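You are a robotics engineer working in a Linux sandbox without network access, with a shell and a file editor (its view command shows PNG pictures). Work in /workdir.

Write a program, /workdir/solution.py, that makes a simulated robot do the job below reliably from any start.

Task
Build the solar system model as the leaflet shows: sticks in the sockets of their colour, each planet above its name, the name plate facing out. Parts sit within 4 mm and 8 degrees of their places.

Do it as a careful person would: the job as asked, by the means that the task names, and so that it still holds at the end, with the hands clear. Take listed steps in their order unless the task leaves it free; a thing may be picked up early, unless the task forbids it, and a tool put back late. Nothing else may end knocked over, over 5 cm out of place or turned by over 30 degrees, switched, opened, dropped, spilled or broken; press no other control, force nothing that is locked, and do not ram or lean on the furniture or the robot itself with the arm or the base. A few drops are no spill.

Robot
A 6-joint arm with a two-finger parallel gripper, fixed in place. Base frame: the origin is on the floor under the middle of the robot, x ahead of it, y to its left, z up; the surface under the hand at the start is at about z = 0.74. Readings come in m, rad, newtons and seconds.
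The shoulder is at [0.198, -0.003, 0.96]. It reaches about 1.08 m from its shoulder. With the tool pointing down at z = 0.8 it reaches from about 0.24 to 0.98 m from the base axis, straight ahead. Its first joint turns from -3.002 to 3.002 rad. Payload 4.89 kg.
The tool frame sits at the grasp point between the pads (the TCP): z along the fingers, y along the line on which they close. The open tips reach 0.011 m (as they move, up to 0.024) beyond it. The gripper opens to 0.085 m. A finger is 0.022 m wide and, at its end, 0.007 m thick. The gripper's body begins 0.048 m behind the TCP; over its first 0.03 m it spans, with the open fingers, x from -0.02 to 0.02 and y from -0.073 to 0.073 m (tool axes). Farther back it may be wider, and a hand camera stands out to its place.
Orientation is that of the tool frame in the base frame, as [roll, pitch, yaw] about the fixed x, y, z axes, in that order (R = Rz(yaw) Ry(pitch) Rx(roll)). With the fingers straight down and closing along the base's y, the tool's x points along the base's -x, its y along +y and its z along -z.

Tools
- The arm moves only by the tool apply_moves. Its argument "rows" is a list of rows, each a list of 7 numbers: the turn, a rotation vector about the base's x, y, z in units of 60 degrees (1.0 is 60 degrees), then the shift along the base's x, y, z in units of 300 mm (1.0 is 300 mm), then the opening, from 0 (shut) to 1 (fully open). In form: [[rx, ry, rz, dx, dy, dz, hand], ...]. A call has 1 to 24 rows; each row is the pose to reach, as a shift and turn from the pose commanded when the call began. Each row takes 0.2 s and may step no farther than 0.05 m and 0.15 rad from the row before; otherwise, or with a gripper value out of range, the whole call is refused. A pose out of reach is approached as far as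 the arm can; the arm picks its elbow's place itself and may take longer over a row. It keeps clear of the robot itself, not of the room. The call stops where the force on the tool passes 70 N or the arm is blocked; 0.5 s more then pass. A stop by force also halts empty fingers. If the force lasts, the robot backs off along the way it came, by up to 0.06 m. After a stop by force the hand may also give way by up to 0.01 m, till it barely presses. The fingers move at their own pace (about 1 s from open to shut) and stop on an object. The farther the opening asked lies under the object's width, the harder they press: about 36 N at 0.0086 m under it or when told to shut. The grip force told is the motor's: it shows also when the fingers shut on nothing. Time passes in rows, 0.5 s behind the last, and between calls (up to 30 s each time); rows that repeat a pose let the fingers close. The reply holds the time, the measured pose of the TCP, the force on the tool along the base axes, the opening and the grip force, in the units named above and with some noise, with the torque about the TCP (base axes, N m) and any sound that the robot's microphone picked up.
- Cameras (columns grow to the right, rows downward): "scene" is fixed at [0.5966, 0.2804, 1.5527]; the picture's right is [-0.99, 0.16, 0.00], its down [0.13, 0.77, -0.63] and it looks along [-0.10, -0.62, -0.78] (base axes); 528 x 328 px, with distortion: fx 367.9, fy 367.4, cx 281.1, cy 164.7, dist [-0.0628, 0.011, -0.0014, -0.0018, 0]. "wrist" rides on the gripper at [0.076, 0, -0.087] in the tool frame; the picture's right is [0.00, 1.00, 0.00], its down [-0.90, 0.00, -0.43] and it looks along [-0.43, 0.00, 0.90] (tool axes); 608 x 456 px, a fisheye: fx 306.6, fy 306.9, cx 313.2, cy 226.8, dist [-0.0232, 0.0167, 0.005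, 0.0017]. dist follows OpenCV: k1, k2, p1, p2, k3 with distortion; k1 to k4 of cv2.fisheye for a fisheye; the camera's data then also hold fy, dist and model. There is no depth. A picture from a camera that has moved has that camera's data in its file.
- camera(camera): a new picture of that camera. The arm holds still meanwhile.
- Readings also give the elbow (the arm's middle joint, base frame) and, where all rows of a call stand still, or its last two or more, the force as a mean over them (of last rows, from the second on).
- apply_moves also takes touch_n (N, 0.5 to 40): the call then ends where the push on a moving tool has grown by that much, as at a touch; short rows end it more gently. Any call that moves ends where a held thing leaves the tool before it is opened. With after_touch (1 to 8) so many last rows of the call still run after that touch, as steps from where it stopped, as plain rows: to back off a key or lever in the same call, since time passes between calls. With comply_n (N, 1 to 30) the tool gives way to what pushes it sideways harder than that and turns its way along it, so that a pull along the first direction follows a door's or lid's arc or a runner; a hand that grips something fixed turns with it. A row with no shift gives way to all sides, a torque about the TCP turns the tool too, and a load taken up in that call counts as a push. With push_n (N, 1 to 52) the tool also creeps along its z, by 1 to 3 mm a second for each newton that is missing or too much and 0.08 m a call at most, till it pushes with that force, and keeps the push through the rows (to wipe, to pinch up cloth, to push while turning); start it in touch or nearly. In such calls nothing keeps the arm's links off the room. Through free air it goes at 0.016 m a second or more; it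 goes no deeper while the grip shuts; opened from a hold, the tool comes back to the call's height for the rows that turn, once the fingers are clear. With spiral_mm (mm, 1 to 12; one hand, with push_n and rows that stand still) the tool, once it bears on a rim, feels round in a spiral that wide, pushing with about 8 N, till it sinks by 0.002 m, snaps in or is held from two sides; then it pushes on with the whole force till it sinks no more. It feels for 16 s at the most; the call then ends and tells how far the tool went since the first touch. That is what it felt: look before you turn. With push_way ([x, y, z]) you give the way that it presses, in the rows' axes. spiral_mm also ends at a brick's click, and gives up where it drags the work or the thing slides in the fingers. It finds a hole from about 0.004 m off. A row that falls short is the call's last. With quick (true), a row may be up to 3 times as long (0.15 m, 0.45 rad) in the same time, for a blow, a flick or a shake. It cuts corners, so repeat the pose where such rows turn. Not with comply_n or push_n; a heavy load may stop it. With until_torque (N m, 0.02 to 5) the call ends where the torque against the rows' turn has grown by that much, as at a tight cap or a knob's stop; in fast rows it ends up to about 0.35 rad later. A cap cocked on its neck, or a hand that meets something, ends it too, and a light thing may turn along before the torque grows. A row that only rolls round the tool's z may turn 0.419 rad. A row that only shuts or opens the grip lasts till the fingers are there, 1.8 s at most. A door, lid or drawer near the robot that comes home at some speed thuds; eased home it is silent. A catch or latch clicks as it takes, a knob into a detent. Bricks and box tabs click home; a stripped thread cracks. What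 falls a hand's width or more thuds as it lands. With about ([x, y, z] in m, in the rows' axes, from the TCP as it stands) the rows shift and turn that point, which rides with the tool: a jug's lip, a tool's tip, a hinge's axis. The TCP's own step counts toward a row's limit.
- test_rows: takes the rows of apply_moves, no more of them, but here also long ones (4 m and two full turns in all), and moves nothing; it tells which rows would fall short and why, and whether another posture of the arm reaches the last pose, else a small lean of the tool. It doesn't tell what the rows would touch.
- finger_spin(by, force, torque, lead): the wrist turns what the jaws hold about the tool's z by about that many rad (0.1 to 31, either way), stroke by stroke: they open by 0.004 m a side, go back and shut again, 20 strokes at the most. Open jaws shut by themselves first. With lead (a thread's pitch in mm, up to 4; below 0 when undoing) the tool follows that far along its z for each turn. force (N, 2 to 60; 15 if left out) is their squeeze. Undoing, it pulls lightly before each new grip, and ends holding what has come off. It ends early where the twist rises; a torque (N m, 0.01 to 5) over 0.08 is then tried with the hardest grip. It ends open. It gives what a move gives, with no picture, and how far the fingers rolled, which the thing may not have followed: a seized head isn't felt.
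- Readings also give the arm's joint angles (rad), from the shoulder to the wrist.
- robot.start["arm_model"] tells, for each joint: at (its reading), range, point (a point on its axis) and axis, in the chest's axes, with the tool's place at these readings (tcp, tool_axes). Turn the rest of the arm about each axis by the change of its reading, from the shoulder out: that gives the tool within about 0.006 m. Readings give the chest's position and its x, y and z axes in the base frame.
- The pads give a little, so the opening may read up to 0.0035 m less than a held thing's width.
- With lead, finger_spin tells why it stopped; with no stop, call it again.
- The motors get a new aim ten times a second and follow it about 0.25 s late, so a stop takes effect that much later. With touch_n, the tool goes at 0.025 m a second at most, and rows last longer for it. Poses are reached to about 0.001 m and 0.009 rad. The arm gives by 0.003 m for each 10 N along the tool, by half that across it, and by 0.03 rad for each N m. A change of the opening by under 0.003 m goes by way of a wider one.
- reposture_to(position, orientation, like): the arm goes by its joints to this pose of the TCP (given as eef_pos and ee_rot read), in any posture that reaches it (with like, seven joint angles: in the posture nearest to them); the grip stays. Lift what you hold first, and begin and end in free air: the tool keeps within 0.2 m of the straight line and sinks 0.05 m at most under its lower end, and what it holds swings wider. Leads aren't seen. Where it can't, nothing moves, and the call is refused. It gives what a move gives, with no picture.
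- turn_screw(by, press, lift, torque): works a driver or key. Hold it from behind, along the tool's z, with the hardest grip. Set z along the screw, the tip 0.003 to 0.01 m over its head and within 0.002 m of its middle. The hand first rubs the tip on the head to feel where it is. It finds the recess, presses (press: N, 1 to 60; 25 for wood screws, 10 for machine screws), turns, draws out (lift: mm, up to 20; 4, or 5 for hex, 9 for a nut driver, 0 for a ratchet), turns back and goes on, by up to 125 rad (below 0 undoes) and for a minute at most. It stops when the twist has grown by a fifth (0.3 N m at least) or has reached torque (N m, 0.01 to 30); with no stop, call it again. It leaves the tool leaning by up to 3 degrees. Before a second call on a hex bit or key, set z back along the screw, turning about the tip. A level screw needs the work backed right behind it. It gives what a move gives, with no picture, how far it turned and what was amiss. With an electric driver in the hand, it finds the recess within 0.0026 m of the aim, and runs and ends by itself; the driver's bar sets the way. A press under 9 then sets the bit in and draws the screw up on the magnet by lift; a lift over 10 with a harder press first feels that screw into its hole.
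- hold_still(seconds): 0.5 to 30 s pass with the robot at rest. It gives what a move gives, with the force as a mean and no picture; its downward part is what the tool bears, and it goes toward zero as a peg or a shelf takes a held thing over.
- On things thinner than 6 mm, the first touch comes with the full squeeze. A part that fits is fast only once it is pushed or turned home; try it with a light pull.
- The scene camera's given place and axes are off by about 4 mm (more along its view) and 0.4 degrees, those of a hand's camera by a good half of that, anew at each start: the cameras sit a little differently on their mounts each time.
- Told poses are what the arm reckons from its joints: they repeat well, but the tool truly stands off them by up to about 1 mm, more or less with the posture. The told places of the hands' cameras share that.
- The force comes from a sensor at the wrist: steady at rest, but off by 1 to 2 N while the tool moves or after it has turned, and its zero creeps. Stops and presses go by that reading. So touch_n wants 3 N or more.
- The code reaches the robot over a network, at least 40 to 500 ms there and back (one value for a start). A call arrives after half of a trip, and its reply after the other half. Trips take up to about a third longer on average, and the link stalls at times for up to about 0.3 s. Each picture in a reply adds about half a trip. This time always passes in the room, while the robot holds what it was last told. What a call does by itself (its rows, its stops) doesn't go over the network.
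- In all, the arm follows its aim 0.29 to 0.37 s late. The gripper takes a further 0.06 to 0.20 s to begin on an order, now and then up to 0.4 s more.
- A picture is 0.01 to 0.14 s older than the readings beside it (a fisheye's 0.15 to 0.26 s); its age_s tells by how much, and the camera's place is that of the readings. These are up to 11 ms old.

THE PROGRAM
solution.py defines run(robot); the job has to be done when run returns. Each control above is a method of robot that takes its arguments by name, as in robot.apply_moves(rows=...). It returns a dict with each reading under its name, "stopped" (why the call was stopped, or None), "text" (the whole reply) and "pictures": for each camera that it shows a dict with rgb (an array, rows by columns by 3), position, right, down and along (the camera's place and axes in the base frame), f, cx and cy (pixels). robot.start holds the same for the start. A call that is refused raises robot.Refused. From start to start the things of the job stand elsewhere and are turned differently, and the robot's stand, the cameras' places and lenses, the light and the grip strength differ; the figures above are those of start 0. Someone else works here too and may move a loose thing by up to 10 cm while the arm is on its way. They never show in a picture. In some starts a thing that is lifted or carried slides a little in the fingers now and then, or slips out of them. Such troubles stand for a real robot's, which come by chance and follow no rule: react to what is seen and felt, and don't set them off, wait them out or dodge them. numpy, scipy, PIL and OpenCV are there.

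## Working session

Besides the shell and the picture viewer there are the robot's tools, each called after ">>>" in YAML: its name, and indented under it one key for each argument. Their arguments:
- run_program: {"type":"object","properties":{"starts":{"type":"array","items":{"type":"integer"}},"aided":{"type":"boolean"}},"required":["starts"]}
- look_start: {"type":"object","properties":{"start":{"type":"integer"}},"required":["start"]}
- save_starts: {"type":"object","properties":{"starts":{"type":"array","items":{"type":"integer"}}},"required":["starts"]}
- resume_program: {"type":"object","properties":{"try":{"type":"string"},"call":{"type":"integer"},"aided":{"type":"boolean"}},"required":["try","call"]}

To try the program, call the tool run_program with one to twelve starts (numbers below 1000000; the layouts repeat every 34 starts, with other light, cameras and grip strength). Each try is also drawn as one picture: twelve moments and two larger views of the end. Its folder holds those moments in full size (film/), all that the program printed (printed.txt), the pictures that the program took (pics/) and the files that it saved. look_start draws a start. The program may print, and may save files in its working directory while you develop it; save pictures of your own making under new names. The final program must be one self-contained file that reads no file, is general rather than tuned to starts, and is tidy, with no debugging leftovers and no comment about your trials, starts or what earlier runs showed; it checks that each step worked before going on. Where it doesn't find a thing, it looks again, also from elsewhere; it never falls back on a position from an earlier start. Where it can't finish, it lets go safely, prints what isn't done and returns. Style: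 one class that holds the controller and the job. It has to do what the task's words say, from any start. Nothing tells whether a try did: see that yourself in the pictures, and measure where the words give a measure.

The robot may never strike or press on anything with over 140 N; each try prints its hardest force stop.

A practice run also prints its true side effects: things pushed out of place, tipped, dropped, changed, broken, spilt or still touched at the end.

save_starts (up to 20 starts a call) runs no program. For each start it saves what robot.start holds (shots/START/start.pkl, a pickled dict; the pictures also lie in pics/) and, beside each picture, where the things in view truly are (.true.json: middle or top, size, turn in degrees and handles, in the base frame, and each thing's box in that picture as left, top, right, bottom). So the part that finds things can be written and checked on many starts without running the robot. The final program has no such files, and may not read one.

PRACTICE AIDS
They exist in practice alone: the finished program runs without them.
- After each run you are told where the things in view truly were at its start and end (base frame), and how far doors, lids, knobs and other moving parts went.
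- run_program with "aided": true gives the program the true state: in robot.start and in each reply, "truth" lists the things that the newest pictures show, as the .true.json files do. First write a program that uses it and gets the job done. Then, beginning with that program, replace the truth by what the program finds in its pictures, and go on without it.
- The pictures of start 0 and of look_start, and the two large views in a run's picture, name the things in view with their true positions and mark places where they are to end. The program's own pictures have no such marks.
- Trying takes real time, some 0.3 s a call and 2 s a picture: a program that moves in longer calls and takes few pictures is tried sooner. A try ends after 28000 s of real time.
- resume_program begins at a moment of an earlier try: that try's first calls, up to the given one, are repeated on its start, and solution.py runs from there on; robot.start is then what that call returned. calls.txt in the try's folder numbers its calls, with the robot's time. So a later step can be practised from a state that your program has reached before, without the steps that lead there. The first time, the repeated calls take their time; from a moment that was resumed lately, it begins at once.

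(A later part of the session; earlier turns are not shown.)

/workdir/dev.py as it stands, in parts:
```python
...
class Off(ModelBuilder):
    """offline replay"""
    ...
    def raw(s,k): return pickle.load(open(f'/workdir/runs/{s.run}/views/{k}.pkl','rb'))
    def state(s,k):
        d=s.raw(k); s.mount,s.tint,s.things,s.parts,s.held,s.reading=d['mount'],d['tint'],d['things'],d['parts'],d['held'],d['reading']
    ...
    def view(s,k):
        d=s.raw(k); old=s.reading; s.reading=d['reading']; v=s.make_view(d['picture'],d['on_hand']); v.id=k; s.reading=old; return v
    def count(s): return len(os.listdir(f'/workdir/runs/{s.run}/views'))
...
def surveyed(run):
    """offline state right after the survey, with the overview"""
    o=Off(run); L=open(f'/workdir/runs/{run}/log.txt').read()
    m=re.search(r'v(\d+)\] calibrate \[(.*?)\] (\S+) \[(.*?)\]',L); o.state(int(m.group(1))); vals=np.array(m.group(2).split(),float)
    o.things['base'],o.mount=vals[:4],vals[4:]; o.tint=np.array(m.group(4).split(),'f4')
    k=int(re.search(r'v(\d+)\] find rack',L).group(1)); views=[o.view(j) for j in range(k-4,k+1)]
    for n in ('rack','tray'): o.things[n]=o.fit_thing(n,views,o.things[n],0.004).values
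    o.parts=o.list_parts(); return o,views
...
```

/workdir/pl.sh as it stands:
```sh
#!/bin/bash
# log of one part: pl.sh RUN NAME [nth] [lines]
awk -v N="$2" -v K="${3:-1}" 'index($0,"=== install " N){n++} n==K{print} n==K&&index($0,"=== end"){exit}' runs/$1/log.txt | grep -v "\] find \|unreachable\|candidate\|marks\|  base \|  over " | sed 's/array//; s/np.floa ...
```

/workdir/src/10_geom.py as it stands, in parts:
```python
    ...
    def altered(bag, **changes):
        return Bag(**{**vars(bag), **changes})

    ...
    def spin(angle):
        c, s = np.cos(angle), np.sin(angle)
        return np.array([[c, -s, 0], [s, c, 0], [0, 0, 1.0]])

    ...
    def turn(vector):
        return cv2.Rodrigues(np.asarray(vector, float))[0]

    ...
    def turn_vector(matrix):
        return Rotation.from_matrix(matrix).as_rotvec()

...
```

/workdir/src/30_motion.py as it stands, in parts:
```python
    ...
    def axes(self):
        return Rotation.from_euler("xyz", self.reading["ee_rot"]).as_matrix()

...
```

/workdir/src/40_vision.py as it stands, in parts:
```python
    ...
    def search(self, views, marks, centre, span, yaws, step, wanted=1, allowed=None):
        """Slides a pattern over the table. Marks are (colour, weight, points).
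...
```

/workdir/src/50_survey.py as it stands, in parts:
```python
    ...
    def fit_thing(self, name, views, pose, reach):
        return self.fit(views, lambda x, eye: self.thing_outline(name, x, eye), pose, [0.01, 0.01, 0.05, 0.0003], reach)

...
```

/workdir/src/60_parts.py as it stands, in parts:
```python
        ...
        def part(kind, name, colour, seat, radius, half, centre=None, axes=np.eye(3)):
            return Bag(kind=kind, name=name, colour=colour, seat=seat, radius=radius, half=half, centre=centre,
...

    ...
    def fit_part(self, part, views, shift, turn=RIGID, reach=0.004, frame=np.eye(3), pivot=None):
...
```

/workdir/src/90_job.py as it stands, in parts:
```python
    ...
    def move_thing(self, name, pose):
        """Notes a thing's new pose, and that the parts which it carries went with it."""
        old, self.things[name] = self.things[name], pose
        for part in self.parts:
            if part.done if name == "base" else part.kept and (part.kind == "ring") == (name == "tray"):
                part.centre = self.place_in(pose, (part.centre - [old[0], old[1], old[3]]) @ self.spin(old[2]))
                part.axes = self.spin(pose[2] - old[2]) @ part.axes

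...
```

View /workdir/v/a.png

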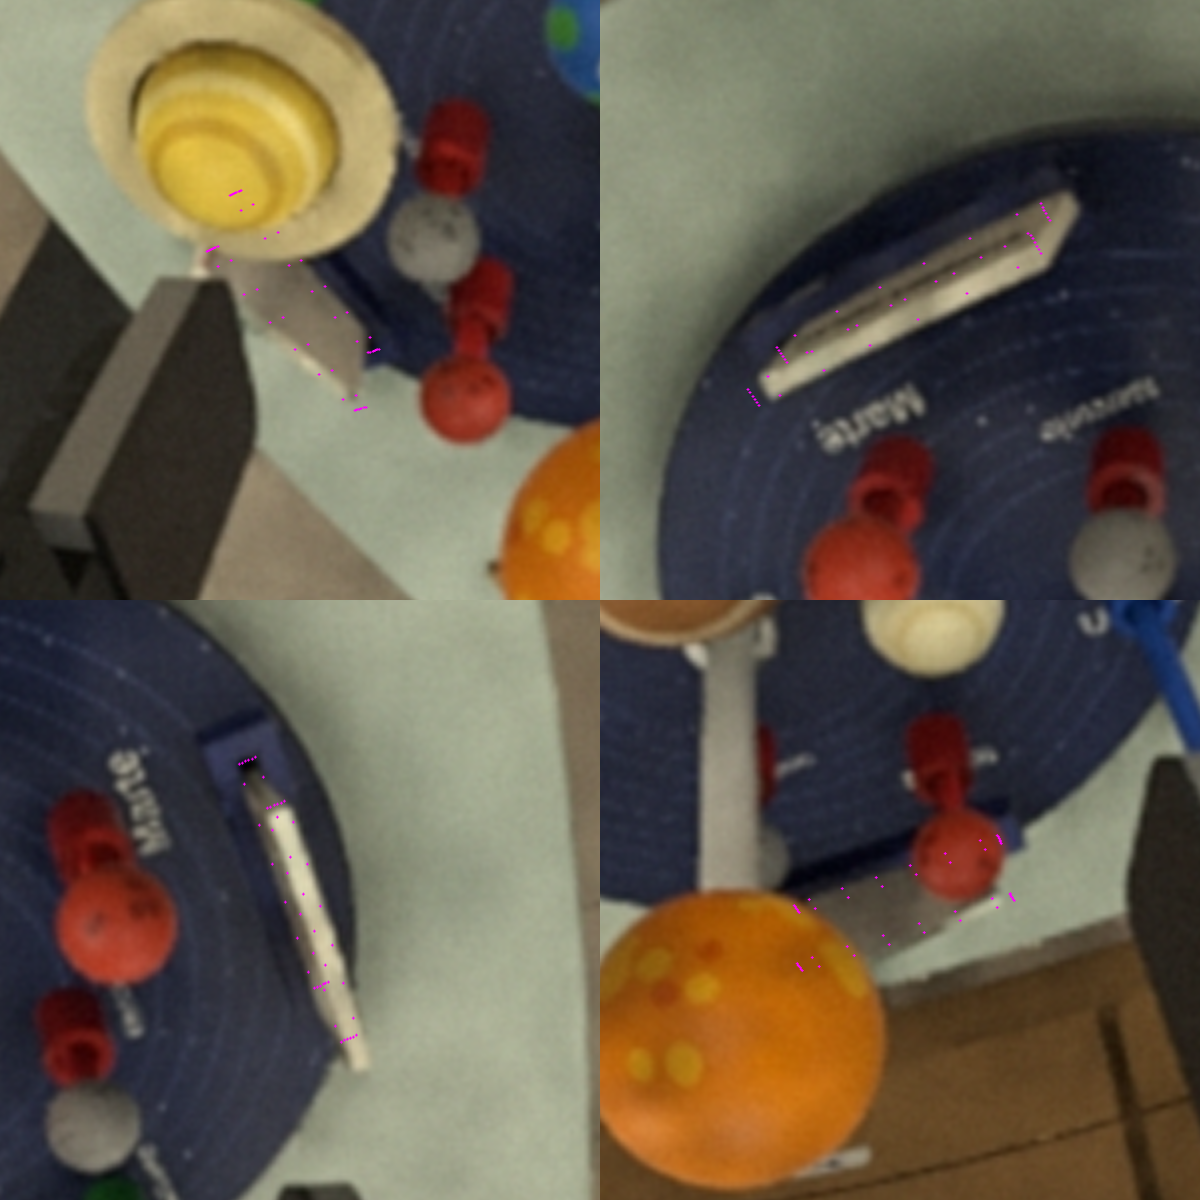

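View /workdir/runs/026_start179/film.png

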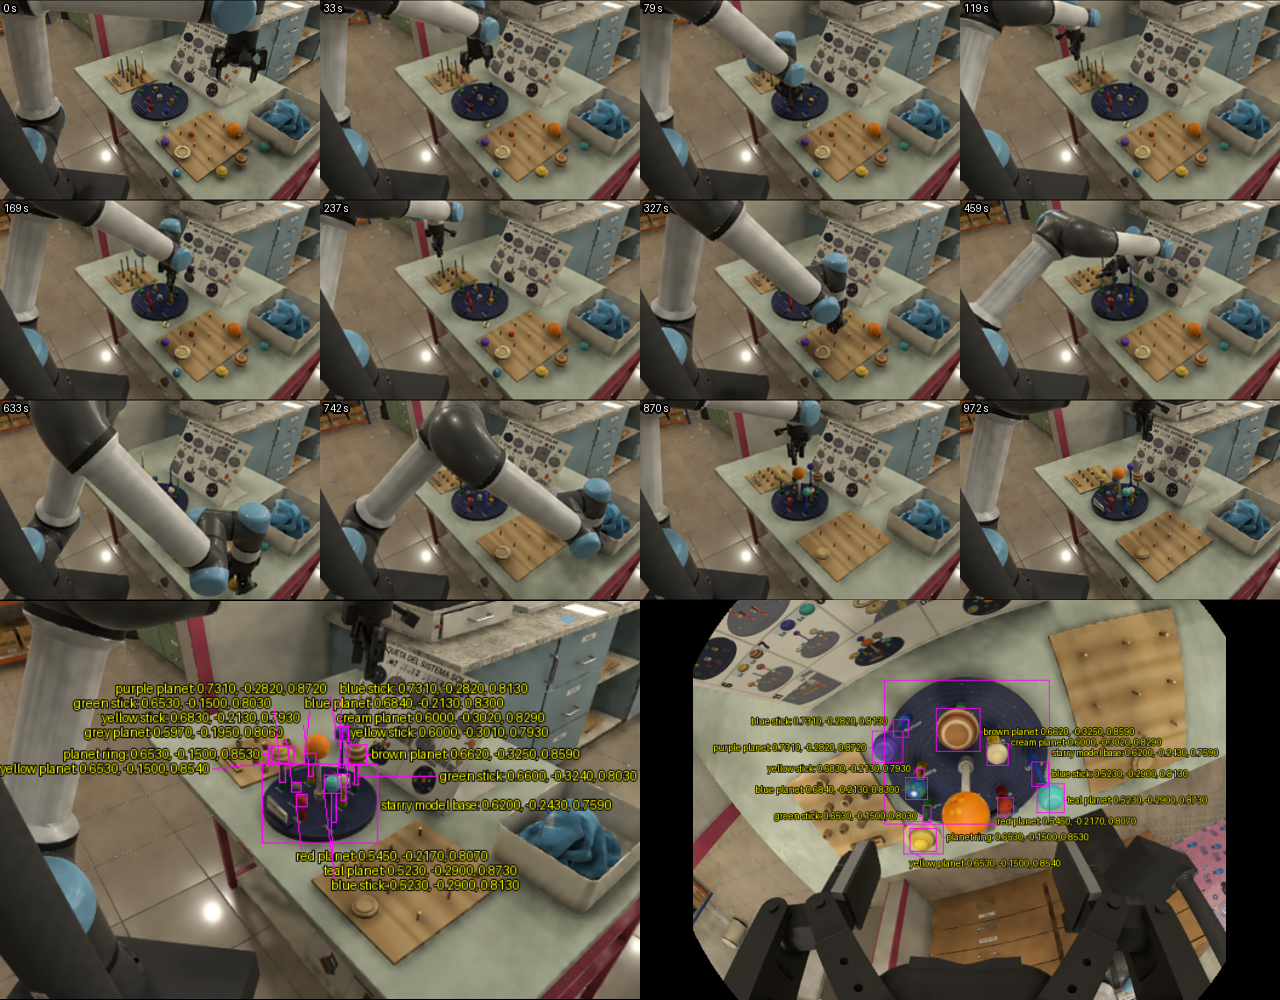

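```bash
cd /workdir && cat > t42.py <<'E'
from dev import *
import cv2
o=Off('026_start179',130)
V=[o.view(k) for k in (126,127,128,129,130)]
p=o.part('name plate'); b=o.things['base']
seat=o.seat(p)[0]
s=o.altered(p,centre=seat,axes=o.spin(b[2]),done=True)
for g in (s,o.altered(s,centre=seat+o.spin(b[2])@[-0.003,0,0.005],axes=o.spin(b[2])@o.turn([0,0.14,0])),o.altered(s,centre=seat+o.spin(b[2])@[-0.003,0,0.005],axes=o.spin(b[2])@o.turn([0,-0.14,0]))):
    f=o.fit_part(g,V,(0.005,)*3,(0.15,)*3,0.005); f=o.fit_part(f,V,(0.005,)*3,(0.15,)*3,0.002)
    print((f.centre-seat)@o.spin(b[2]),o.turn_vector(o.spin(b[2]).T@f.axes),f.share,f.contrast)
E
python3 t42.py; sed -n 1,110p src/60_parts.py
```

```text
[-0.0052 -0.0001  0.0048] [-0.0084  0.1604  0.0002] 0.9252795117800353 0.6594947841568072
[-0.0052 -0.0002  0.0049] [-0.0082  0.1632 -0.0018] 0.9262295081967213 0.660558249007483
[-0.0052 -0.0002  0.0049] [-0.0087  0.1585 -0.    ] 0.9164320152313983 0.6597560905530805

    # ------------------------------------------------------------------ finding and measuring the parts

    def list_parts(self):
        """The parts in the order of the leaflet. Those that the kit keeps in a holder are expected there."""
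        cups = {colour: [(x, y) for c, x, y in CUPS if c == colour] for colour in STICKS}
        rack, tray = self.things["rack"], self.things["tray"]

        def part(kind, name, colour, seat, radius, half, centre=None, axes=np.eye(3)):
            return Bag(kind=kind, name=name, colour=colour, seat=seat, radius=radius, half=half, centre=centre,
                       axes=axes, views=[], not_at=[], kept=centre is not None, doubted=False, done=False)

        def stick(seat):
            colour = SOCKETS[seat][2]
            radius, length = STICKS[colour]
            centre = self.place_in(rack, [*cups[colour].pop(), BOARD_Z + length / 2])
            return part("stick", f"{colour} stick of {seat}", colour, seat, radius, length / 2, centre)

        def ball(seat):
            colour, radius, _ = BALLS[seat]
            return part("ball", seat, colour, seat, radius, np.sqrt(radius ** 2 - FLAT_RADIUS ** 2))

        planets = ("Mars", "Mercury", "Earth", "Venus", "Saturn", "Jupiter", "Neptune", "Uranus")
        ring = part("ring", "ring", "cream", "Saturn", RING_OUTER, RING_THICKNESS / 2,
                    self.place_in(tray, [0, PEDESTAL_Y, 0.7585]))
        plate = part("plate", "name plate", "white", None, PLATE[0] / 2, PLATE[2] / 2,
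                     self.place_in(rack, [0, HOLDER_Y, BOARD_Z + PLATE[2] / 2]), self.spin(rack[2]))
        return [*map(stick, planets), *map(ball, planets), ring, stick("Sun"), ball("Sun"), plate]

    def part_outline(self, part, centre, axes, eye):
        axis = axes[:, 2]
        if part.kind == "stick":
            half = (part.half - STICK_BEVEL) * axis
            outline = self.rod_outline(centre - half, centre + half, 0.95 * part.radius, eye, 20)
            if self.is_held(part) and (eye - part.centre) @ part.axes[:, 2] > part.half + 0.01:
                outline = np.vstack([outline, self.arc(centre + half, -axis, 0.95 * part.radius, 8, eye - centre, 1.1)])
            return outline
        if part.kind == "plate":
            outline = self.box_outline(centre, axes, PLATE, np.where((eye - part.centre) @ part.axes > 0, 1, -1))
            if part.kept or part.done:
                outline[:, 6] = outline[:, 2] > centre[2] - 0.002
            return outline
        facing = axis if (eye - part.centre) @ part.axes[:, 2] > 0 else -axis
        if part.kind == "ring":
            far = centre - eye
            return np.vstack([self.arc(centre + part.half * facing, facing, RING_OUTER, 24, far, 1.5),
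                              self.arc(centre - part.half * facing, facing, RING_OUTER, 24, -far, 1.5),
                              self.arc(centre + part.half * facing, -facing, RING_INNER, 16, -far, 1.5)])
        outline = self.ball_outline(centre, part.radius, eye)
        if part.name != "Saturn":
            return outline
        middle = centre - COLLAR_DROP * axis
        collar = self.arc(middle, facing, COLLAR_RADIUS, 48)
        rays = self.unit(outline[:, :3] - eye)
        crossings = eye + rays * ((middle - eye) @ axis / (rays @ axis + 1e-9))[:, None]
        outline[:, 6] = np.linalg.norm(crossings - middle, axis=1) > COLLAR_RADIUS
        collar[:, 6] = self.in_sight(eye, 2 * collar[:, :3] - eye, np.array([[*centre, part.radius]]))
        return np.vstack([outline, collar])

    def best_shift(self, part, views, shift, frame, spheres):
        """The shift along the frame's axes, of about this size at most, that lays most of a part's outline on edges."""
        counts = np.round(1500 * np.array(shift))
        grid = np.array(list(product(*(np.arange(-count, count + 1) / 1000 for count in counts))))
        scores = -0.5 * ((grid / shift) ** 2).sum(1)
        for view in views:
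            outline = self.part_outline(part, part.centre, part.axes, self.camera_pose(view)[0])
            scores += self.edge_counts(view, outline, part.colour, grid @ frame.T, spheres)
        return grid[scores.argmax()]

    def fit_part(self, part, views, shift, turn=RIGID, reach=0.004, frame=np.eye(3), pivot=None):
        """A copy of the part, fitted to the views. It may shift along and turn about the frame's axes by so much."""
        pivot, turn = part.centre if pivot is None else pivot, RIGID if part.kind == "ball" else turn

        def pose(x):
            change = self.turn(frame @ x[3:])
            return pivot + change @ (part.centre - pivot) + frame @ x[:3], change @ part.axes

        spheres, start = self.obstacles(part.name), np.zeros(6)
        if self.held is not None and not self.is_held(part):
            spheres = np.vstack([spheres, self.part_spheres(self.in_hand())])
        apart = np.linalg.norm(spheres[:, :3] - part.centre, axis=1)
        spheres = spheres[(apart < 0.2) & (spheres[:, 2] > part.centre[2] - max(part.half, part.radius))]
        if part.kind == "ball" or self.is_held(part):
            start[:3], reach = self.best_shift(part, views, shift, frame, spheres), 0.0015
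        fit = self.fit(views, lambda x, eye: [(self.part_outline(part, *pose(x), eye), part.colour)],
                       np.zeros(6), [*shift, *turn], reach, spheres, start=start)
        centre, axes = pose(fit.values)
        return self.altered(part, centre=centre, axes=axes, share=fit.share, contrast=fit.contrast, visible=fit.visible)

    def part_patterns(self, part):
        """The ways in which a part may lie, lean or stand: (marks, height of its centre, axes, yaws to try)."""
        radius, colour = part.radius, part.colour

        def circle(size, count=12, height=0.0):
            return self.arc(height * UP, UP, size, count)[:, :3]

        def rim(width, height):
            return self.polygon(self.corners(width, height, 0), 7)[:, [0, 2, 1]]

        if part.kind == "ball":
            inner, outer = circle(0.7 * radius, 12, radius), circle(radius + 0.007, 20, radius)
            marks = [(colour, 0.3, circle(0.35 * radius, 12, radius)), (colour, 0.7, inner), (colour, -1, outer),
                     ("foreign", 0.2, inner), ("foreign", -0.3, outer)]
            return [(marks, radius - 0.0005, np.eye(3), [0])]
        if part.kind == "ring":
            inner, outer = circle(0.025, 20), np.vstack([circle(0.035, 20), circle(0.013)])
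        elif part.kind == "plate":
            inner, outer = rim(0.06, 0.024), rim(0.08, 0.044)
        else:
            inner = np.linspace(-0.9, 0.9, 9)[:, None] * part.half * UP
```

```bash
cd /workdir && cat > audit.py <<'E'
from dev import *
import glob,re,sys
def audit(run):
    L=open(f'/workdir/runs/{run}/log.txt').read().strip().split('\n')
    idx=[i for i,l in enumerate(L) if '] find base' in l]
    ends=[i for i,l in enumerate(L) if '=== end' in l]
    if not idx or not ends or idx[-1]<ends[-1]: return
    i=[j for j in idx if j>ends[-1]][0]
    k=int(re.search(r'v(\d+)\]',L[i]).group(1)); k0=int(re.search(r'v(\d+)\]',L[ends[-1]]).group(1))
    o=Off(run); n=o.count(); o.state(k); o.quiet=True
    V=[o.view(j) for j in range(k0+1,n) if o.raw(j)['on_hand']]
    if len(V)<3: return
    b=o.fit_thing('base',V,o.things['base'],0.003).values; o.move_thing('base',b)
    out=[]
    for p in o.parts:
        if not p.done or p.kind=='stick': continue
        seat=o.seat(p)[0]; s=o.altered(p,centre=seat,axes=o.spin(b[2]),done=True,views=[])
        f=o.fit_part(s,V,(0.004,)*3,(0.15,)*3,0.005); f=o.fit_part(f,V,(0.003,)*3,(0.15,)*3,0.002)
        d=(f.centre-seat)@o.spin(b[2]); t=np.degrees(np.arccos(min(1,f.axes[2,2])))
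        if p.kind!='ball' or np.linalg.norm(d)>0.002: out.append(f"{p.name[:7]} {np.round(d*1000,1)} {t:.1f}d sh{f.share:.2f}")
    print(run,len(V),' | '.join(out),flush=True)
for r in sys.argv[1:]:
    try: audit(r.rstrip('/').split('/')[-1])
    except Exception as e: print(r,'ERR',repr(e)[:80])
E
ls -d runs/*/ | wc -l; python3 audit.py $(for d in runs/01[4-9]* runs/02*; do [ -f $d/log.txt ] && echo $d; done)
```

```text
59
018_start1 5 ring [-0.3 -0.4 -1. ] 0.6d sh0.76 | name pl [-0.9 -0.1 -0.4] 1.5d sh0.72
018_start3 5 ring [-0.2  0.1 -1.1] 0.6d sh0.84 | name pl [-0.6 -0.1 -1. ] 0.3d sh0.78
019_start41 15 
019_start46 19 
020_start47 123 Mercury [-2.1  1.6  3.5] 0.0d sh0.47
021_start12 4 ring [-0.5 -0.5 -0.5] 0.3d sh0.86
021_start50 4 ring [-0.5  0.  -0.8] 0.4d sh0.88 | name pl [ 0.9  0.1 -1. ] 1.7d sh0.87
022_start44 12 name pl [-0.3  0.2 -0.5] 0.7d sh0.91
022_start58 4 name pl [ 0.   0.2 -0.1] 0.8d sh0.94
023_start107 4 ring [-0.5  0.3 -0.6] 0.2d sh0.86 | name pl [-0.2 -0.3  0. ] 1.4d sh0.93
023_start110 4 Jupiter [ 0.2  2.2 -0.7] 0.0d sh0.78 | ring [-0.3  0.  -0.9] 0.5d sh0.89 | name pl [ 0.6  0.5 -0.3] 1.2d sh0.88
023_start117 4 ring [-0.   0.6 -0.8] 0.5d sh0.81 | name pl [-0.4 -0.1 -0.1] 1.8d sh0.70
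023_start58 4 ring [-0.2 -0.9 -0.4] 0.2d sh0.91 | name pl [ 0.1 -0.   0.1] 0.4d sh0.98
024_start104 4 Jupiter [-0.4 -2.1 -0.7] 0.0d sh0.69 | ring [ 0.3 -0.3 -0.7] 0.1d sh0.87 | name pl [ 0.6 -0.4 -0. ] 0.3d sh0.88
024_start107 25 ring [-0.3  0.4 -1.1] 0.4d sh0.81 | name pl [-0.3  0.3 -0.4] 0.5d sh0.92
024_start117 4 ring [-0.2 -0.7 -0.6] 0.5d sh0.82 | name pl [-0.5 -0.2 -0.7] 2.2d sh0.65
024_start122 4 ring [ 0.   0.2 -0.7] 0.6d sh0.80 | name pl [-0.2 -0.1 -0.5] 1.0d sh0.92
026_start174 4 ring [ 1.3 -0.2 -0.6] 0.8d sh0.88 | name pl [-0.4  0.2 -0.4] 0.1d sh0.93
026_start176 4 ring [ 0.5  0.1 -0.8] 0.4d sh0.91 | name pl [-0.4  0.3 -0.7] 0.3d sh0.90
026_start179 4 Jupiter [-1.5  1.9 -0.6] 0.0d sh0.69 | ring [ 0.  -0.7 -0.8] 0.6d sh0.90 | name pl [-5.3 -0.4  5.1] 8.7d sh0.91
026_start181 7 Jupiter [-2.1 -0.1  0. ] 0.0d sh0.71 | name pl [-0.4 -0.3 -0.1] 1.0d sh0.88
026_start184 4 Jupiter [-0.7  4.1 -0.2] 0.0d sh0.81 | ring [-0.  -0.4 -1. ] 0.7d sh0.89 | name pl [-0.3 -0.2 -0.7] 1.5d sh0.92
026_start188 7 ring [ 1.2  1.1 -0.8] 0.5d sh0.90 | name pl [ 0.4  0.1 -0.6] 1.1d sh0.92
```

```bash
cd /workdir && for d in runs/01[4-9]* runs/02*; do [ -f $d/log.txt ] && awk -v D=$d '/=== install name plate/{n=1} /=== end/{n=0} n&&/  touch|  push|seat name|  held/{print D, $0}' $d/log.txt; done | sed 's/runs\///; s/array//; s/np.float64//; s/  */ /g' | grep -v "held\|seat" | cut -c1-110 | head -120
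```

```text
018_start1 [1162s v197] touch [ 0. -0. -0.001] [0.1, -0.1, -0.4]
018_start3 [1207s v146] touch [ 0.0002 0.0001 -0.0008] [0.1, -0.2, -0.1]
021_start50 [1669s v240] touch [-0.0001 -0.0004 0.0079] [0.5, 0.3, -0.6]
021_start50 [1671s v240] push [-0.0003 0.0002 -0.0001] [0.6, 0.1, 7.4]
022_start44 [1609s v207] touch [0.0002 0.0002 0.0002] [0.0, 0.1, 0.8]
022_start58 [1722s v216] touch [-0.0003 -0.0006 -0.0013] [-0.3, 0.5, 1.1]
023_start107 [1638s v217] touch [0. 0.0002 0.0065] [0.0, -0.3, 0.1]
023_start107 [1640s v217] push [-0.0002 -0.0002 0.0001] [0.2, -0.6, -0.2]
023_start110 [1692s v193] touch [-0.0004 0.0001 -0. ] [0.1, 0.0, 0.5]
023_start117 [1783s v258] touch [-0.0004 -0.0004 0.005 ] [-0.3, 0.0, -0.9]
023_start117 [1785s v258] push [ 0.0003 0.0002 -0.0021] [-0.6, 0.4, 6.9]
023_start58 [1393s v145] touch [-0.0002 0. -0.001 ] [0.1, 0.4, 0.7]
024_start104 [950s v105] touch [-0.0001 0.0003 -0.0005] [0.6, -0.2, -0.3]
024_start107 [1030s v166] touch [-0.0001 0.0002 0.007 ] [-0.3, -0.2, -0.4]
024_start107 [1032s v166] push [ 0.0005 0.0003 -0.0007] [0.3, 1.3, 5.7]
024_start117 [991s v131] touch [-0.0002 0.0001 -0.0001] [-0.8, 0.4, 0.4]
024_start122 [1613s v172] touch [-0.0001 -0.0004 0.0067] [-0.1, -0.2, -0.4]
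024_start122 [1615s v172] push [ 0. 0.0002 -0.0011] [-1.1, -0.2, 6.4]
026_start174 [950s v113] touch [ 0.0003 -0.0002 -0.0008] [-0.1, 0.3, -0.1]
026_start176 [1000s v115] touch [-0.0001 0.0001 0.0067] [-0.7, -0.2, -0.7]
026_start176 [1002s v115] push [ 0.0003 0.0002 -0.0008] [-1.4, 1.5, 7.5]
026_start179 [915s v125] touch [ 0.0008 -0. 0.0096] [-0.1, 0.0, 0.5]
026_start179 [917s v125] push [ 0.0009 -0.0004 0.0094] [-1.0, 0.8, 10.1]
026_start179 [920s v125] touch [0.0012 0.0016 0.0094] [-0.4, -0.3, 0.8]
026_start179 [923s v125] push [0.0014 0.0005 0.008 ] [-4.0, -0.5, 7.9]
026_start179 [926s v125] touch [-0.0014 -0.0017 0.009 ] [-0.1, 0.0, 0.1]
026_start179 [928s v125] push [-0.0008 -0.0015 0.0073] [0.9, 4.5, 7.9]
026_start179 [930s v125] push [-0.0006 -0.0014 0.007 ] [0.8, 4.2, 7.8]
026_start179 [933s v125] touch [ 0.0019 -0.0015 0.0092] [0.0, -0.5, -0.1]
026_start179 [935s v125] push [ 0.0019 -0.0019 0.0088] [-1.6, 0.9, 8.2]
026_start179 [939s v125] touch [-0.002 0.0012 0.009 ] [0.0, 0.2, 0.4]
026_start179 [941s v125] push [-0.0019 0.0012 0.0087] [-1.4, -1.1, 7.8]
026_start179 [944s v125] touch [0.0026 0.003 0.0087] [-0.4, -0.1, 0.1]
026_start179 [946s v125] push [0.0021 0.0024 0.006 ] [-1.5, -1.9, 6.5]
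026_start179 [948s v125] push [0.0019 0.0025 0.0045] [-1.2, -2.1, 5.7]
026_start181 [897s v147] touch [-0.0004 -0. 0.0074] [-1.2, -0.5, -0.4]
026_start181 [899s v147] push [ 0.0002 -0. -0.0005] [-1.7, 0.4, 7.9]
026_start184 [864s v103] touch [ 0.0001 0.0002 -0.001 ] [-0.9, -1.4, 0.3]
026_start188 [1052s v140] touch [ 0.0003 0.0004 -0.0002] [-0.1, -0.2, 0.2]
```

```bash
cd /workdir && python3 - <<'E'
import cv2
im=cv2.imread('runs/026_start184/film.png'); cv2.imwrite('v/a.png',cv2.resize(im[600:],None,fx=1.5,fy=1.5,interpolation=cv2.INTER_CUBIC))
E
grep "check Jupiter\|find base" runs/026_start184/log.txt | cut -c1-200; ./pl.sh 026_start184 Jupiter
```

```text
[1s v1] find base [ 0.4104 -0.2498  5.5653  0.0003] 1.2402 0.5899
[5s v2] find base [ 0.411  -0.2491  5.5651  0.0003] 1.1450 0.8993
[24s v7] find base [ 0.4107 -0.249   5.5653  0.0007] 1.3521 0.5989
[605s v72] check Jupiter [ 0.0019  0.0034 -0.0001] [0. 0. 1.] 0.6042 0.5636
[891s v108] find base [ 0.4133 -0.2498  5.5608 -0.    ] 0.9533 0.7597
[891s v108] check Jupiter [ 0.002   0.0034 -0.0004] [0. 0. 1.] 0.8305 0.5398
[565s v67] === install Jupiter
[570s v68] refit Jupiter 1 [ 0.133 -0.5422 0.7712] [0. 0. 1.] True 0.6393 0.4680
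[572s v69] refit Jupiter 2 [ 0.133 -0.5398 0.771 ] [0. 0. 1.] True 0.7500 0.3334
[578s v69] grip Jupiter [ 0.133 -0.5398 0.7815] (([0., 0., 0.]), (-1.5707963267948968)) room 0.0118 gap 0.0600 direct True [ 0. 0. -1.]
[578s v70] hover [ 0.1325 -0.5393 0.771 ] [-0.0005 0.0006 -0. ] [0. 0. 1.] 0.5208 0.4844
[578s v70] joint [ 0. 0.0001 -0. ] 0.6615 0.5625 0.4258
[583s v70] at grip [-0.0001 -0.0001 0.0004] [0.4, -0.9, -0.2]
[585s v70] shut 0.0465 [0.5, 0.1, 3.0]
[592s v70] seat Jupiter [ 0.4942 -0.2102 0.871 ] (([0., 0., 0.]), (-1.5707963267948968)) room 0.0196
[592s v71] held [-0.0004 -0.0004 -0.0001] [ 0. -0. 0.] 0.5152 0.6588 | 1.1740 1.1728
[592s v71] support [-0.0002 0. 0. ] [-0.004 0.0017 1. ] 0.8768 0.6270
[600s v71] touch [ 0.0008 -0.0002 -0.0009] [0.7, -0.2, 0.7]
[605s v72] check Jupiter [ 0.0019 0.0034 -0.0001] [0. 0. 1.] 0.6042 0.5636
[605s v72] === end Jupiter True real 886
```

View /workdir/v/a.png

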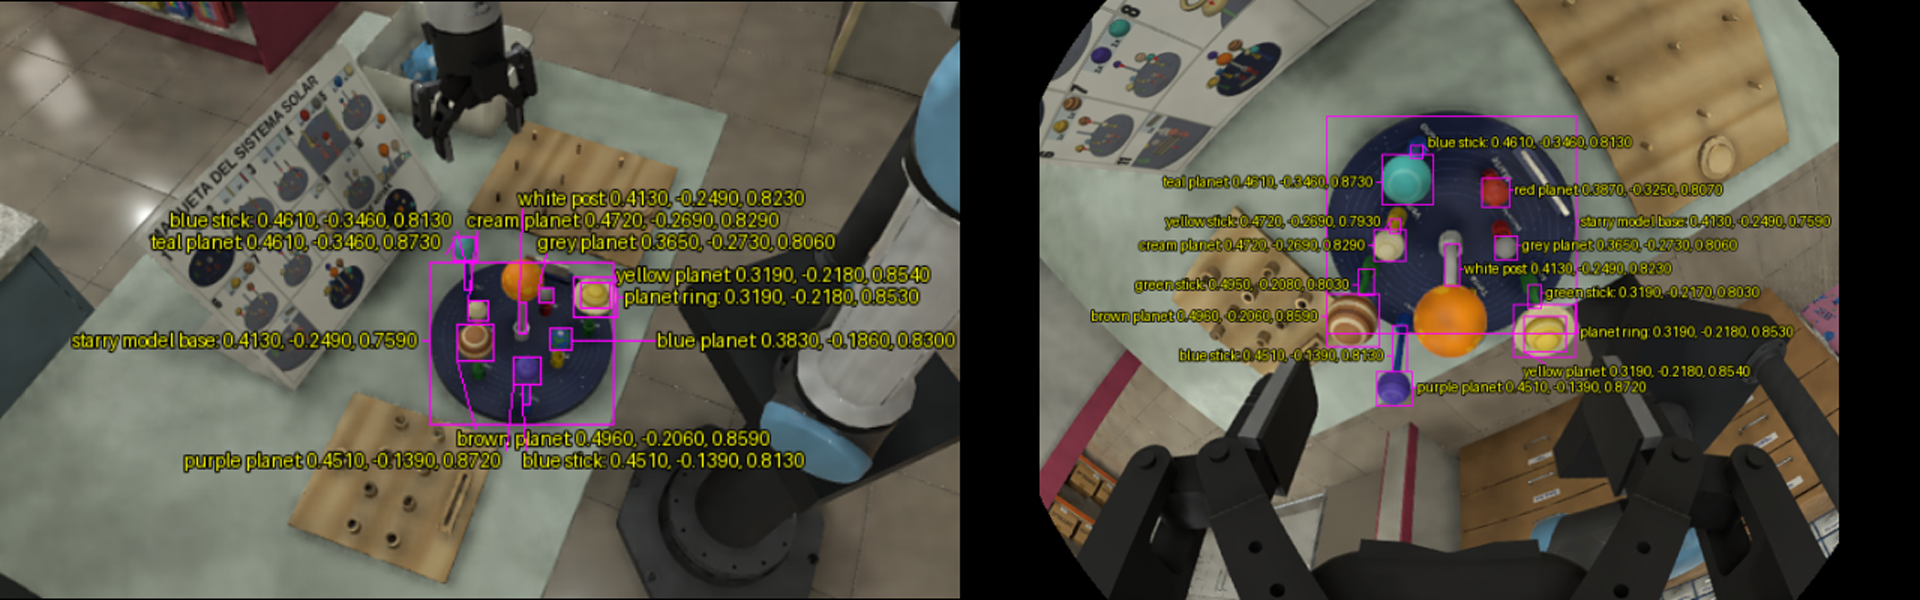

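```bash
cd /workdir && cat > t43.py <<'E'
import glob,re,numpy as np
from collections import defaultdict
D=defaultdict(list)
for f in sorted(glob.glob('runs/0[12]*/log.txt')):
    run=f.split('/')[1]
    if int(run[:3])<14: continue
    first={}; last={}; touch={}
    t=None
    for l in open(f):
        m=re.search(r'\]   (touch|push) \[(.*?)\]',l)
        if m: t=np.array(m.group(2).split(),float)
        m=re.search(r'\] check (.*?) \[(.*?)\] \[(.*?)\] (\S+) (\S+)',l)
        if m and float(m.group(4))>0.45:
            n=m.group(1); d=np.array(m.group(2).split(),float)
            if n not in first: first[n]=d; touch[n]=t
            last[n]=d
    for n in first: D[n.split(' of')[0]].append((run,first[n],last[n],touch[n]))
for n,L in D.items():
    a=np.array([np.linalg.norm(x[1][:2]) for x in L])*1000; b=np.array([np.linalg.norm(x[2][:2]) for x in L])*1000
    print(n,len(L),'first',np.round(np.percentile(a,[50,90,100]),1),'last',np.round(np.percentile(b,[50,90,100]),1))
for x in D['Jupiter']: print(x[0],np.round(x[1]*1000,1),np.round(x[2]*1000,1),np.round(x[3]*1000,1))
E
python3 t43.py
```

```text
red stick 49 first [0.2 0.4 0.6] last [0.3 0.4 1.9]
yellow stick 47 first [0.3 0.5 1.5] last [0.2 0.5 2. ]
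green stick 48 first [0.3 0.6 0.7] last [0.4 0.6 2.3]
Earth 21 first [0.5 0.9 1. ] last [0.6 1.1 1.4]
Saturn 21 first [0.6 1.8 3.1] last [0.8 1.7 2. ]
Mercury 20 first [0.5 0.8 1.1] last [0.6 1.5 1.6]
Mars 21 first [0.4 1.  1.4] last [0.5 1.4 1.8]
blue stick 46 first [0.4 0.7 0.9] last [0.5 0.8 1.9]
Venus 21 first [0.5 0.7 1.6] last [0.7 1.  1.6]
Neptune 19 first [0.6 0.9 1.4] last [0.7 1.3 1.6]
Uranus 19 first [0.8 1.4 1.8] last [0.7 1.5 1.7]
white stick 20 first [0.3 0.6 0.7] last [0.3 0.6 2. ]
Sun 18 first [0.5 1.2 4.7] last [0.5 1.3 4.6]
name plate 20 first [0.7 1.6 3.9] last [0.5 2.2 3.5]
ring 17 first [0.9 1.7 2.6] last [0.6 1.3 1.4]
Jupiter 16 first [1.5 3.1 4.6] last [1.9 3.1 3.9]
018_start3 [ 4.5 -0.9  0.2] [-0.9 -0.6 -0.6] [ 0.2  0.  -1.8]
020_start47 [ 0.5  1.4 -0.1] [ 0.5  1.4 -0.1] [ 0.6 -0.2 -1.6]
021_start12 [ 0.4  0.4 -0.1] [ 0.7  1.2 -0.1] [ 0.1 -0.4 -0.6]
021_start50 [ 0.6  0.8 -0.1] [ 0.6  2.1 -0.3] [ 0.3  0.2 -0.8]
023_start110 [ 1.8 -1.5 -0.2] [ 2.1 -1.  -0.6] [-0.  -0.1 -1.1]
023_start117 [ 1.   1.1 -0. ] [-0.3  2.   0.1] [-0.3 -0.1 -0.9]
023_start58 [-0.4  1.5 -0.2] [ 1.3  2.5 -0.3] [-0.1 -0.3 -0.4]
024_start104 [-0.9  1.5 -0.1] [ 0.1  3.3 -0.5] [-0.1 -0.6 -0.3]
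024_start107 [ 0.9 -0.  -0.1] [ 0.6  0.9 -0.3] [ 0.6  0.3 -0.9]
024_start117 [ 1.9  0.6 -0.2] [0.7 0.7 0.1] [ 0.7 -0.7 -1.4]
024_start122 [ 1.   0.  -0.2] [ 0.7 -1.7 -0.5] [ 0.4 -0.2 -0.3]
026_start174 [ 0.2  0.8 -0. ] [-0.1  1.5 -0.2] [ 0.6 -0.1 -0.7]
026_start176 [-0.2 -0.  -0.1] [ 0.1 -0.8 -0.2] [ 0.5 -0.5 -0.9]
026_start179 [ 0.5  0.4 -0. ] [ 2.2 -0.5 -0.3] [-0.1 -0.9 -0.9]
026_start181 [ 1.8  1.4 -0.2] [ 1.4  1.4 -0.2] [ 0.3 -0.2 -0.8]
026_start184 [ 1.9  3.4 -0.1] [ 2.   3.4 -0.4] [ 0.8 -0.2 -0.9]
```

```bash
cd /workdir && sed -n 110,190p src/60_parts.py; ./pl.sh 018_start3 Jupiter 1 70; grep -l "check Sun \[ *-\?0.00[3-9]\|check Sun \[[^ ]* *[^ ]* *-\?0.00[3-9]" runs/*/log.txt
```

```text
            inner = np.linspace(-0.9, 0.9, 9)[:, None] * part.half * UP
            outer = np.vstack([inner + [side * (radius + 0.006), 0, 0] for side in (1, -1)] + [inner[::8] * 1.3] * 2)
        patterns = []
        for tilt in np.radians([0, 25, 47, 68, 90]):
            axes = self.turn([tilt, 0, 0])
            height = self.height_of(part, axes)
            marks = [(colour, weight, spots @ axes.T + height * UP) for weight, spots in ((1, inner), (-1, outer))]
            patterns.append((marks, height, axes, np.radians(np.arange(0, 360, 8))))
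        return patterns

    def height_of(self, part, axes):
        """How high a part's centre is over its lowest point."""
        spheres = self.part_spheres(self.altered(part, centre=np.zeros(3), axes=axes))
        return (spheres[:, 3] - spheres[:, 2]).max()

    def unexplained(self, view, part):
        """The view without the other parts, the sockets, the leaflet and the bin."""
        spheres = self.obstacles(part.name, "rack", "tray")
        spheres = spheres[np.abs(spheres[:, 2] + spheres[:, 3] - DISC_Z) > 1e-3 + abs(self.things["base"][3])]
        eye, frame = self.camera_pose(view)
        spheres = spheres[self.unit(spheres[:, :3] - eye) @ frame[:, 2] > 0.3]
        sizes = 1.1 * view.lens["f"] * spheres[:, 3] / np.linalg.norm(spheres[:, :3] - eye, axis=1) + 1
        free = view.free.copy()
        for (u, v), size in zip(self.project(view, spheres[:, :3]), sizes):
            cv2.circle(free, (round(u), round(v)), round(size), 0, -1)
        return self.altered(view, free=free)

    def peg_at(self, spot):
        """The top of the tray's peg at this spot, or None."""
        pegs = self.place_in(self.things["tray"], [(x, y, PEG_Z) for x, y in PEGS])
        return next((peg for peg in pegs if np.linalg.norm(peg[:2] - spot[:2]) < 0.009), None)

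    def on_cups(self, ball):
        """The centres that a ball would have on each of the rack's cups."""
        spots = [(x, y, CUP_Z + np.sqrt(ball.radius ** 2 - (STICKS[colour][0] + 0.0007) ** 2)) for colour, x, y in CUPS]
        return self.place_in(self.things["rack"], spots)

    def resting_centre(self, part, spot, height):
        """Where the centre of a part at this spot lies: at this height over the ground, or on a peg or a cup."""
        lying = np.append(spot[:2], self.ground(spot[:3]) + height)
        if part.kind != "ball":
            return lying
        if (peg := self.peg_at(spot)) is not None:
            return peg + (part.half - BALLS[part.name][2]) * UP
        return next((centre for centre in self.on_cups(part) if np.linalg.norm(centre[:2] - spot[:2]) < 0.009), lying)

    def find_part(self, part, views, centre, span=None, least=0.08):
        """Searches the views for a part around a place, or all over the table, and notes the likeliest pose."""
        def allowed(places):
            free = self.inside("table", places) > 0.015
            for name in self.things.keys() & {"leaflet", "bin"}:
                free &= self.inside(name, places) < -0.004
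            for spot in part.not_at:
                free &= np.linalg.norm(places[..., :2] - spot[:2], axis=-1) > 0.015
            return free

        masked, best = [self.unexplained(view, part) for view in views], None
        area = (centre, span) if span else (self.things["table"], 0.62)
        shift = (0.005, 0.005, 0.001 if part.kind == "ball" else 0.003)
        for marks, height, axes, yaws in self.part_patterns(part):
            for pose, score in self.search(masked, marks, *area, yaws, 0.004, 4, allowed):
                if score > 0.12:
                    spot = self.resting_centre(part, pose, height)
                    guess = self.altered(part, centre=spot, axes=self.spin(pose[2]) @ axes)
                    near = sorted(views, key=lambda view: np.linalg.norm(self.camera_pose(view)[0] - spot))[:3]
                    found = self.fit_part(guess, near, shift, (0.1,) * 3, 0.006)
                    found.merit = found.share * (score + max(found.contrast, 0)) * min(found.visible / 80, 1) ** 0.6
                    found.merit /= 1 + 2 * max(np.linalg.norm(found.centre[:2] - centre[:2]) - 0.2, 0)
                    self.note("   candidate", part.name, found.centre, score, found.share, found.contrast, found.merit)
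                    if best is None or found.merit > best.merit:
                        best = found
        if best is None or best.merit < least:
            return False
        part.centre, part.axes = best.centre, best.axes
        return True
[659s v80] === install Jupiter
[663s v81] truth brown planet [ 0.367 -0.347 0.771] tilt 0 yaw -54.0 z [0.748, 0.795]
[663s v81] refit Jupiter 1 [ 0.3672 -0.3451 0.7659] [0. 0. 1.] True 0.6458 0.5683
[666s v82] refit Jupiter 2 [ 0.3677 -0.3444 0.7691] [-0.0835 -0.1451 0.9859] True 0.6122 0.4403
[670s v82] grip Jupiter [ 0.3677 -0.3444 0.7786] (([0., 0., 0.]), (1.0486660033185562)) room 0.0096 gap 0.0600 direct False [ 0.1736 -0. -0.9848]
[670s v83] hover [ 0.366 -0.3466 0.7691] [-0.0017 -0.0022 -0. ] [-0.0835 -0.1451 0.9859] 0.6250 0.1919
[675s v83] at grip [ 0.0001 0.0002 -0.0004] [-0.4, -0.2, 0.5]
[677s v83] shut 0.0468 [-0.6, 0.2, 0.5]
[683s v83] set down Jupiter [ 0.538 -0.5769 0.7732] (([-0.1511, 0.0873, 0. ]), (1.0471975511965976)) 0.0345
[688s v83] down [-0.0003 0.0003 -0.0022] [-1.1, -0.2, 0.1]
[694s v84] truth brown planet [ 0.535 -0.581 0.763] tilt 0 yaw -54.0 z [0.74, 0.787]
[694s v84] refit Jupiter 1 [ 0.5349 -0.5794 0.7571] [0. 0. 1.] True 0.7917 0.6062
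[697s v85] refit Jupiter 2 [ 0.535 -0.5791 0.7605] [0. 0. 1.] True 0.6027 0.4517
[701s v85] grip Jupiter [ 0.535 -0.5791 0.77 ] (([0., 0., 0.]), (1.0471975511965976)) room 0.0241 gap 0.0600 direct True [ 0. 0. -1.]
[701s v86] hover [ 0.5338 -0.5808 0.7605] [-0.0011 -0.0017 -0. ] [0. 0. 1.] 0.6250 0.2824
[706s v86] at grip [-0.0005 0.0004 -0.0001] [-0.1, -0.4, 0.4]
[708s v86] shut 0.0468 [-0.2, -0.1, -0.3]
[715s v86] seat Jupiter [ 0.5488 -0.2873 0.8682] (([0., 0., 0.]), (1.0471975511965976)) room 0.0197
[715s v87] truth brown planet [ 0.549 -0.288 0.919] tilt 1 yaw -53.0 z [0.895, 0.944]
[715s v87] held [-0.0004 0.0003 -0.0003] [-0. -0. 0.] 0.4242 0.5304
[720s v87] reply ['heard: thud', 'stopped in row 16: the held thing left the tool; the commanded pose is now the measured one']
[720s v87] lost Jupiter [ 0.5177 -0.5187 0.8339]
[726s v88] refit Jupiter 1 [ 0.5151 -0.5224 0.7657] [0. 0. 1.] False 0.3079 0.0000
[726s v88] refit Jupiter 1 [ 0.4722 -0.5841 0.7609] [-0.3921 0.8679 0.305 ] False 0.6410 0.5893
[734s v89] truth brown planet [ 0.473 -0.584 0.763] tilt 108 yaw -25.0 z [0.728, 0.798]
[734s v89] refit Jupiter 2 [ 0.4722 -0.5841 0.7615] [ 0.3716 -0.8724 -0.3175] True 0.7931 0.3418
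[742s v89] grip Jupiter [ 0.4725 -0.5833 0.771 ] (([-0.081 , 0.0326, 0. ]), (1.1880606040456625)) room 0.0133 gap 0.0600 direct False [ 0.7771 -0. -0.6293]
[742s v90] hover [ 0.4721 -0.583 0.7615] [-0.0001 0.0011 -0. ] [ 0.3716 -0.8724 -0.3175] 0.6875 0.3833
[746s v90] at grip [-0.0002 -0.0001 0.0004] [0.2, -0.6, -0.1]
[749s v90] shut 0.0468 [0.3, -0.5, 0.1]
[759s v90] set down Jupiter [ 0.5184 -0.506 0.7705] (([0.8766, 0.1546, 0. ]), (-1.3962634015954638)) 0.0243
[763s v90] down [ 0.0002 0.0001 -0.0016] [0.4, -0.3, 0.8]
[772s v91] truth brown planet [ 0.513 -0.494 0.763] tilt 88 yaw -123.0 z [0.729, 0.797]
[772s v91] refit Jupiter 1 [ 0.5114 -0.4959 0.7603] [-0.8245 0.5655 0.0212] False 0.8333 0.5265
[776s v92] refit Jupiter 2 [ 0.5116 -0.4948 0.7622] [-0.8229 0.5674 0.0297] True 0.7708 0.2874
[780s v92] grip Jupiter [ 0.5077 -0.4921 0.7704] (([-0.2972, -0.4311, 0. ]), (-0.6036062439621911)) room 0.0249 gap 0.0600 direct False [ 0.848 -0. -0.5299]
[780s v93] hover [ 0.5118 -0.4949 0.7621] [ 0.0002 -0.0001 -0.0001] [-0.8229 0.5674 0.0297] 0.7083 0.1810
[785s v93] at grip [ 0.0004 -0.0002 -0.0005] [0.0, -0.2, 0.4]
[787s v93] shut 0.0456 [-0.1, -0.1, 0.7]
[796s v93] set down Jupiter [ 0.1384 -0.5662 0.7685] (([0.9969, 0.1758, 0. ]), (-1.396263401595464)) 0.0317
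[800s v93] down [0.0003 0.0002 0.0001] [0.5, -0.3, 0.1]
[808s v94] truth brown planet [ 0.138 -0.559 0.763] tilt 0 yaw -125.0 z [0.74, 0.787]
[808s v94] refit Jupiter 1 [ 0.1366 -0.5606 0.7591] [0. 0. 1.] True 0.6458 0.4589
[811s v95] refit Jupiter 2 [ 0.1369 -0.5621 0.7607] [0. 0. 1.] True 0.5466 0.3331
[815s v95] grip Jupiter [ 0.1369 -0.5621 0.7702] (([0., 0., 0.]), (-1.5707963267948968)) room 0.0281 gap 0.0600 direct True [ 0. 0. -1.]
[815s v96] hover [ 0.1366 -0.564 0.7607] [-0.0004 -0.0018 -0. ] [0. 0. 1.] 0.4583 0.3780
[843s v102] refit Jupiter 1 [ 0.1394 -0.5588 0.7578] [0. 0. 1.] True 0.7292 0.5741
[846s v103] refit Jupiter 2 [ 0.1401 -0.5585 0.7611] [0. 0. 1.] True 0.5942 0.3607
[850s v103] grip Jupiter [ 0.1401 -0.5585 0.7706] (([0., 0., 0.]), (0.0)) room 0.0400 gap 0.0600 direct True [ 0. 0. -1.]
[850s v104] hover [ 0.1377 -0.5586 0.7611] [-0.0024 -0.0001 -0. ] [0. 0. 1.] 0.6042 0.2770
[855s v104] at grip [0.0004 0.0004 0.0006] [-0.1, 0.0, 1.1]
[857s v104] shut 0.0468 [0.4, 1.0, 3.7]
[866s v104] seat Jupiter [ 0.5485 -0.2883 0.8695] (([0., 0., 0.]), (-1.1102230246251565e-16)) room 0.0198
[866s v105] truth brown planet [ 0.548 -0.288 0.919] tilt 1 yaw -125.0 z [0.895, 0.943]
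[866s v105] held [-0.0004 0.0001 -0.0003] [-0. -0. 0.] 0.5294 0.4508
[866s v105] support [ 0.0003 -0.0001 0. ] [ 0.0045 -0.0052 1. ] 0.8095 0.4171
[874s v105] touch [ 0.0002 0. -0.0018] [0.2, -0.1, 0.9]
[879s v106] truth brown planet [ 0.549 -0.289 0.859] tilt 1 yaw -125.0 z [0.836, 0.883]
[879s v106] check Jupiter [ 0.0045 -0.0009 0.0002] [0. 0. 1.] 0.5947 0.4060
[883s v107] check Jupiter [-0.0009 -0.0003 -0.0004] [0. 0. 1.] 0.5208 0.4876
[883s v107] === end Jupiter True real 704
runs/021_start12/log.txt
runs/023_start117/log.txt
```

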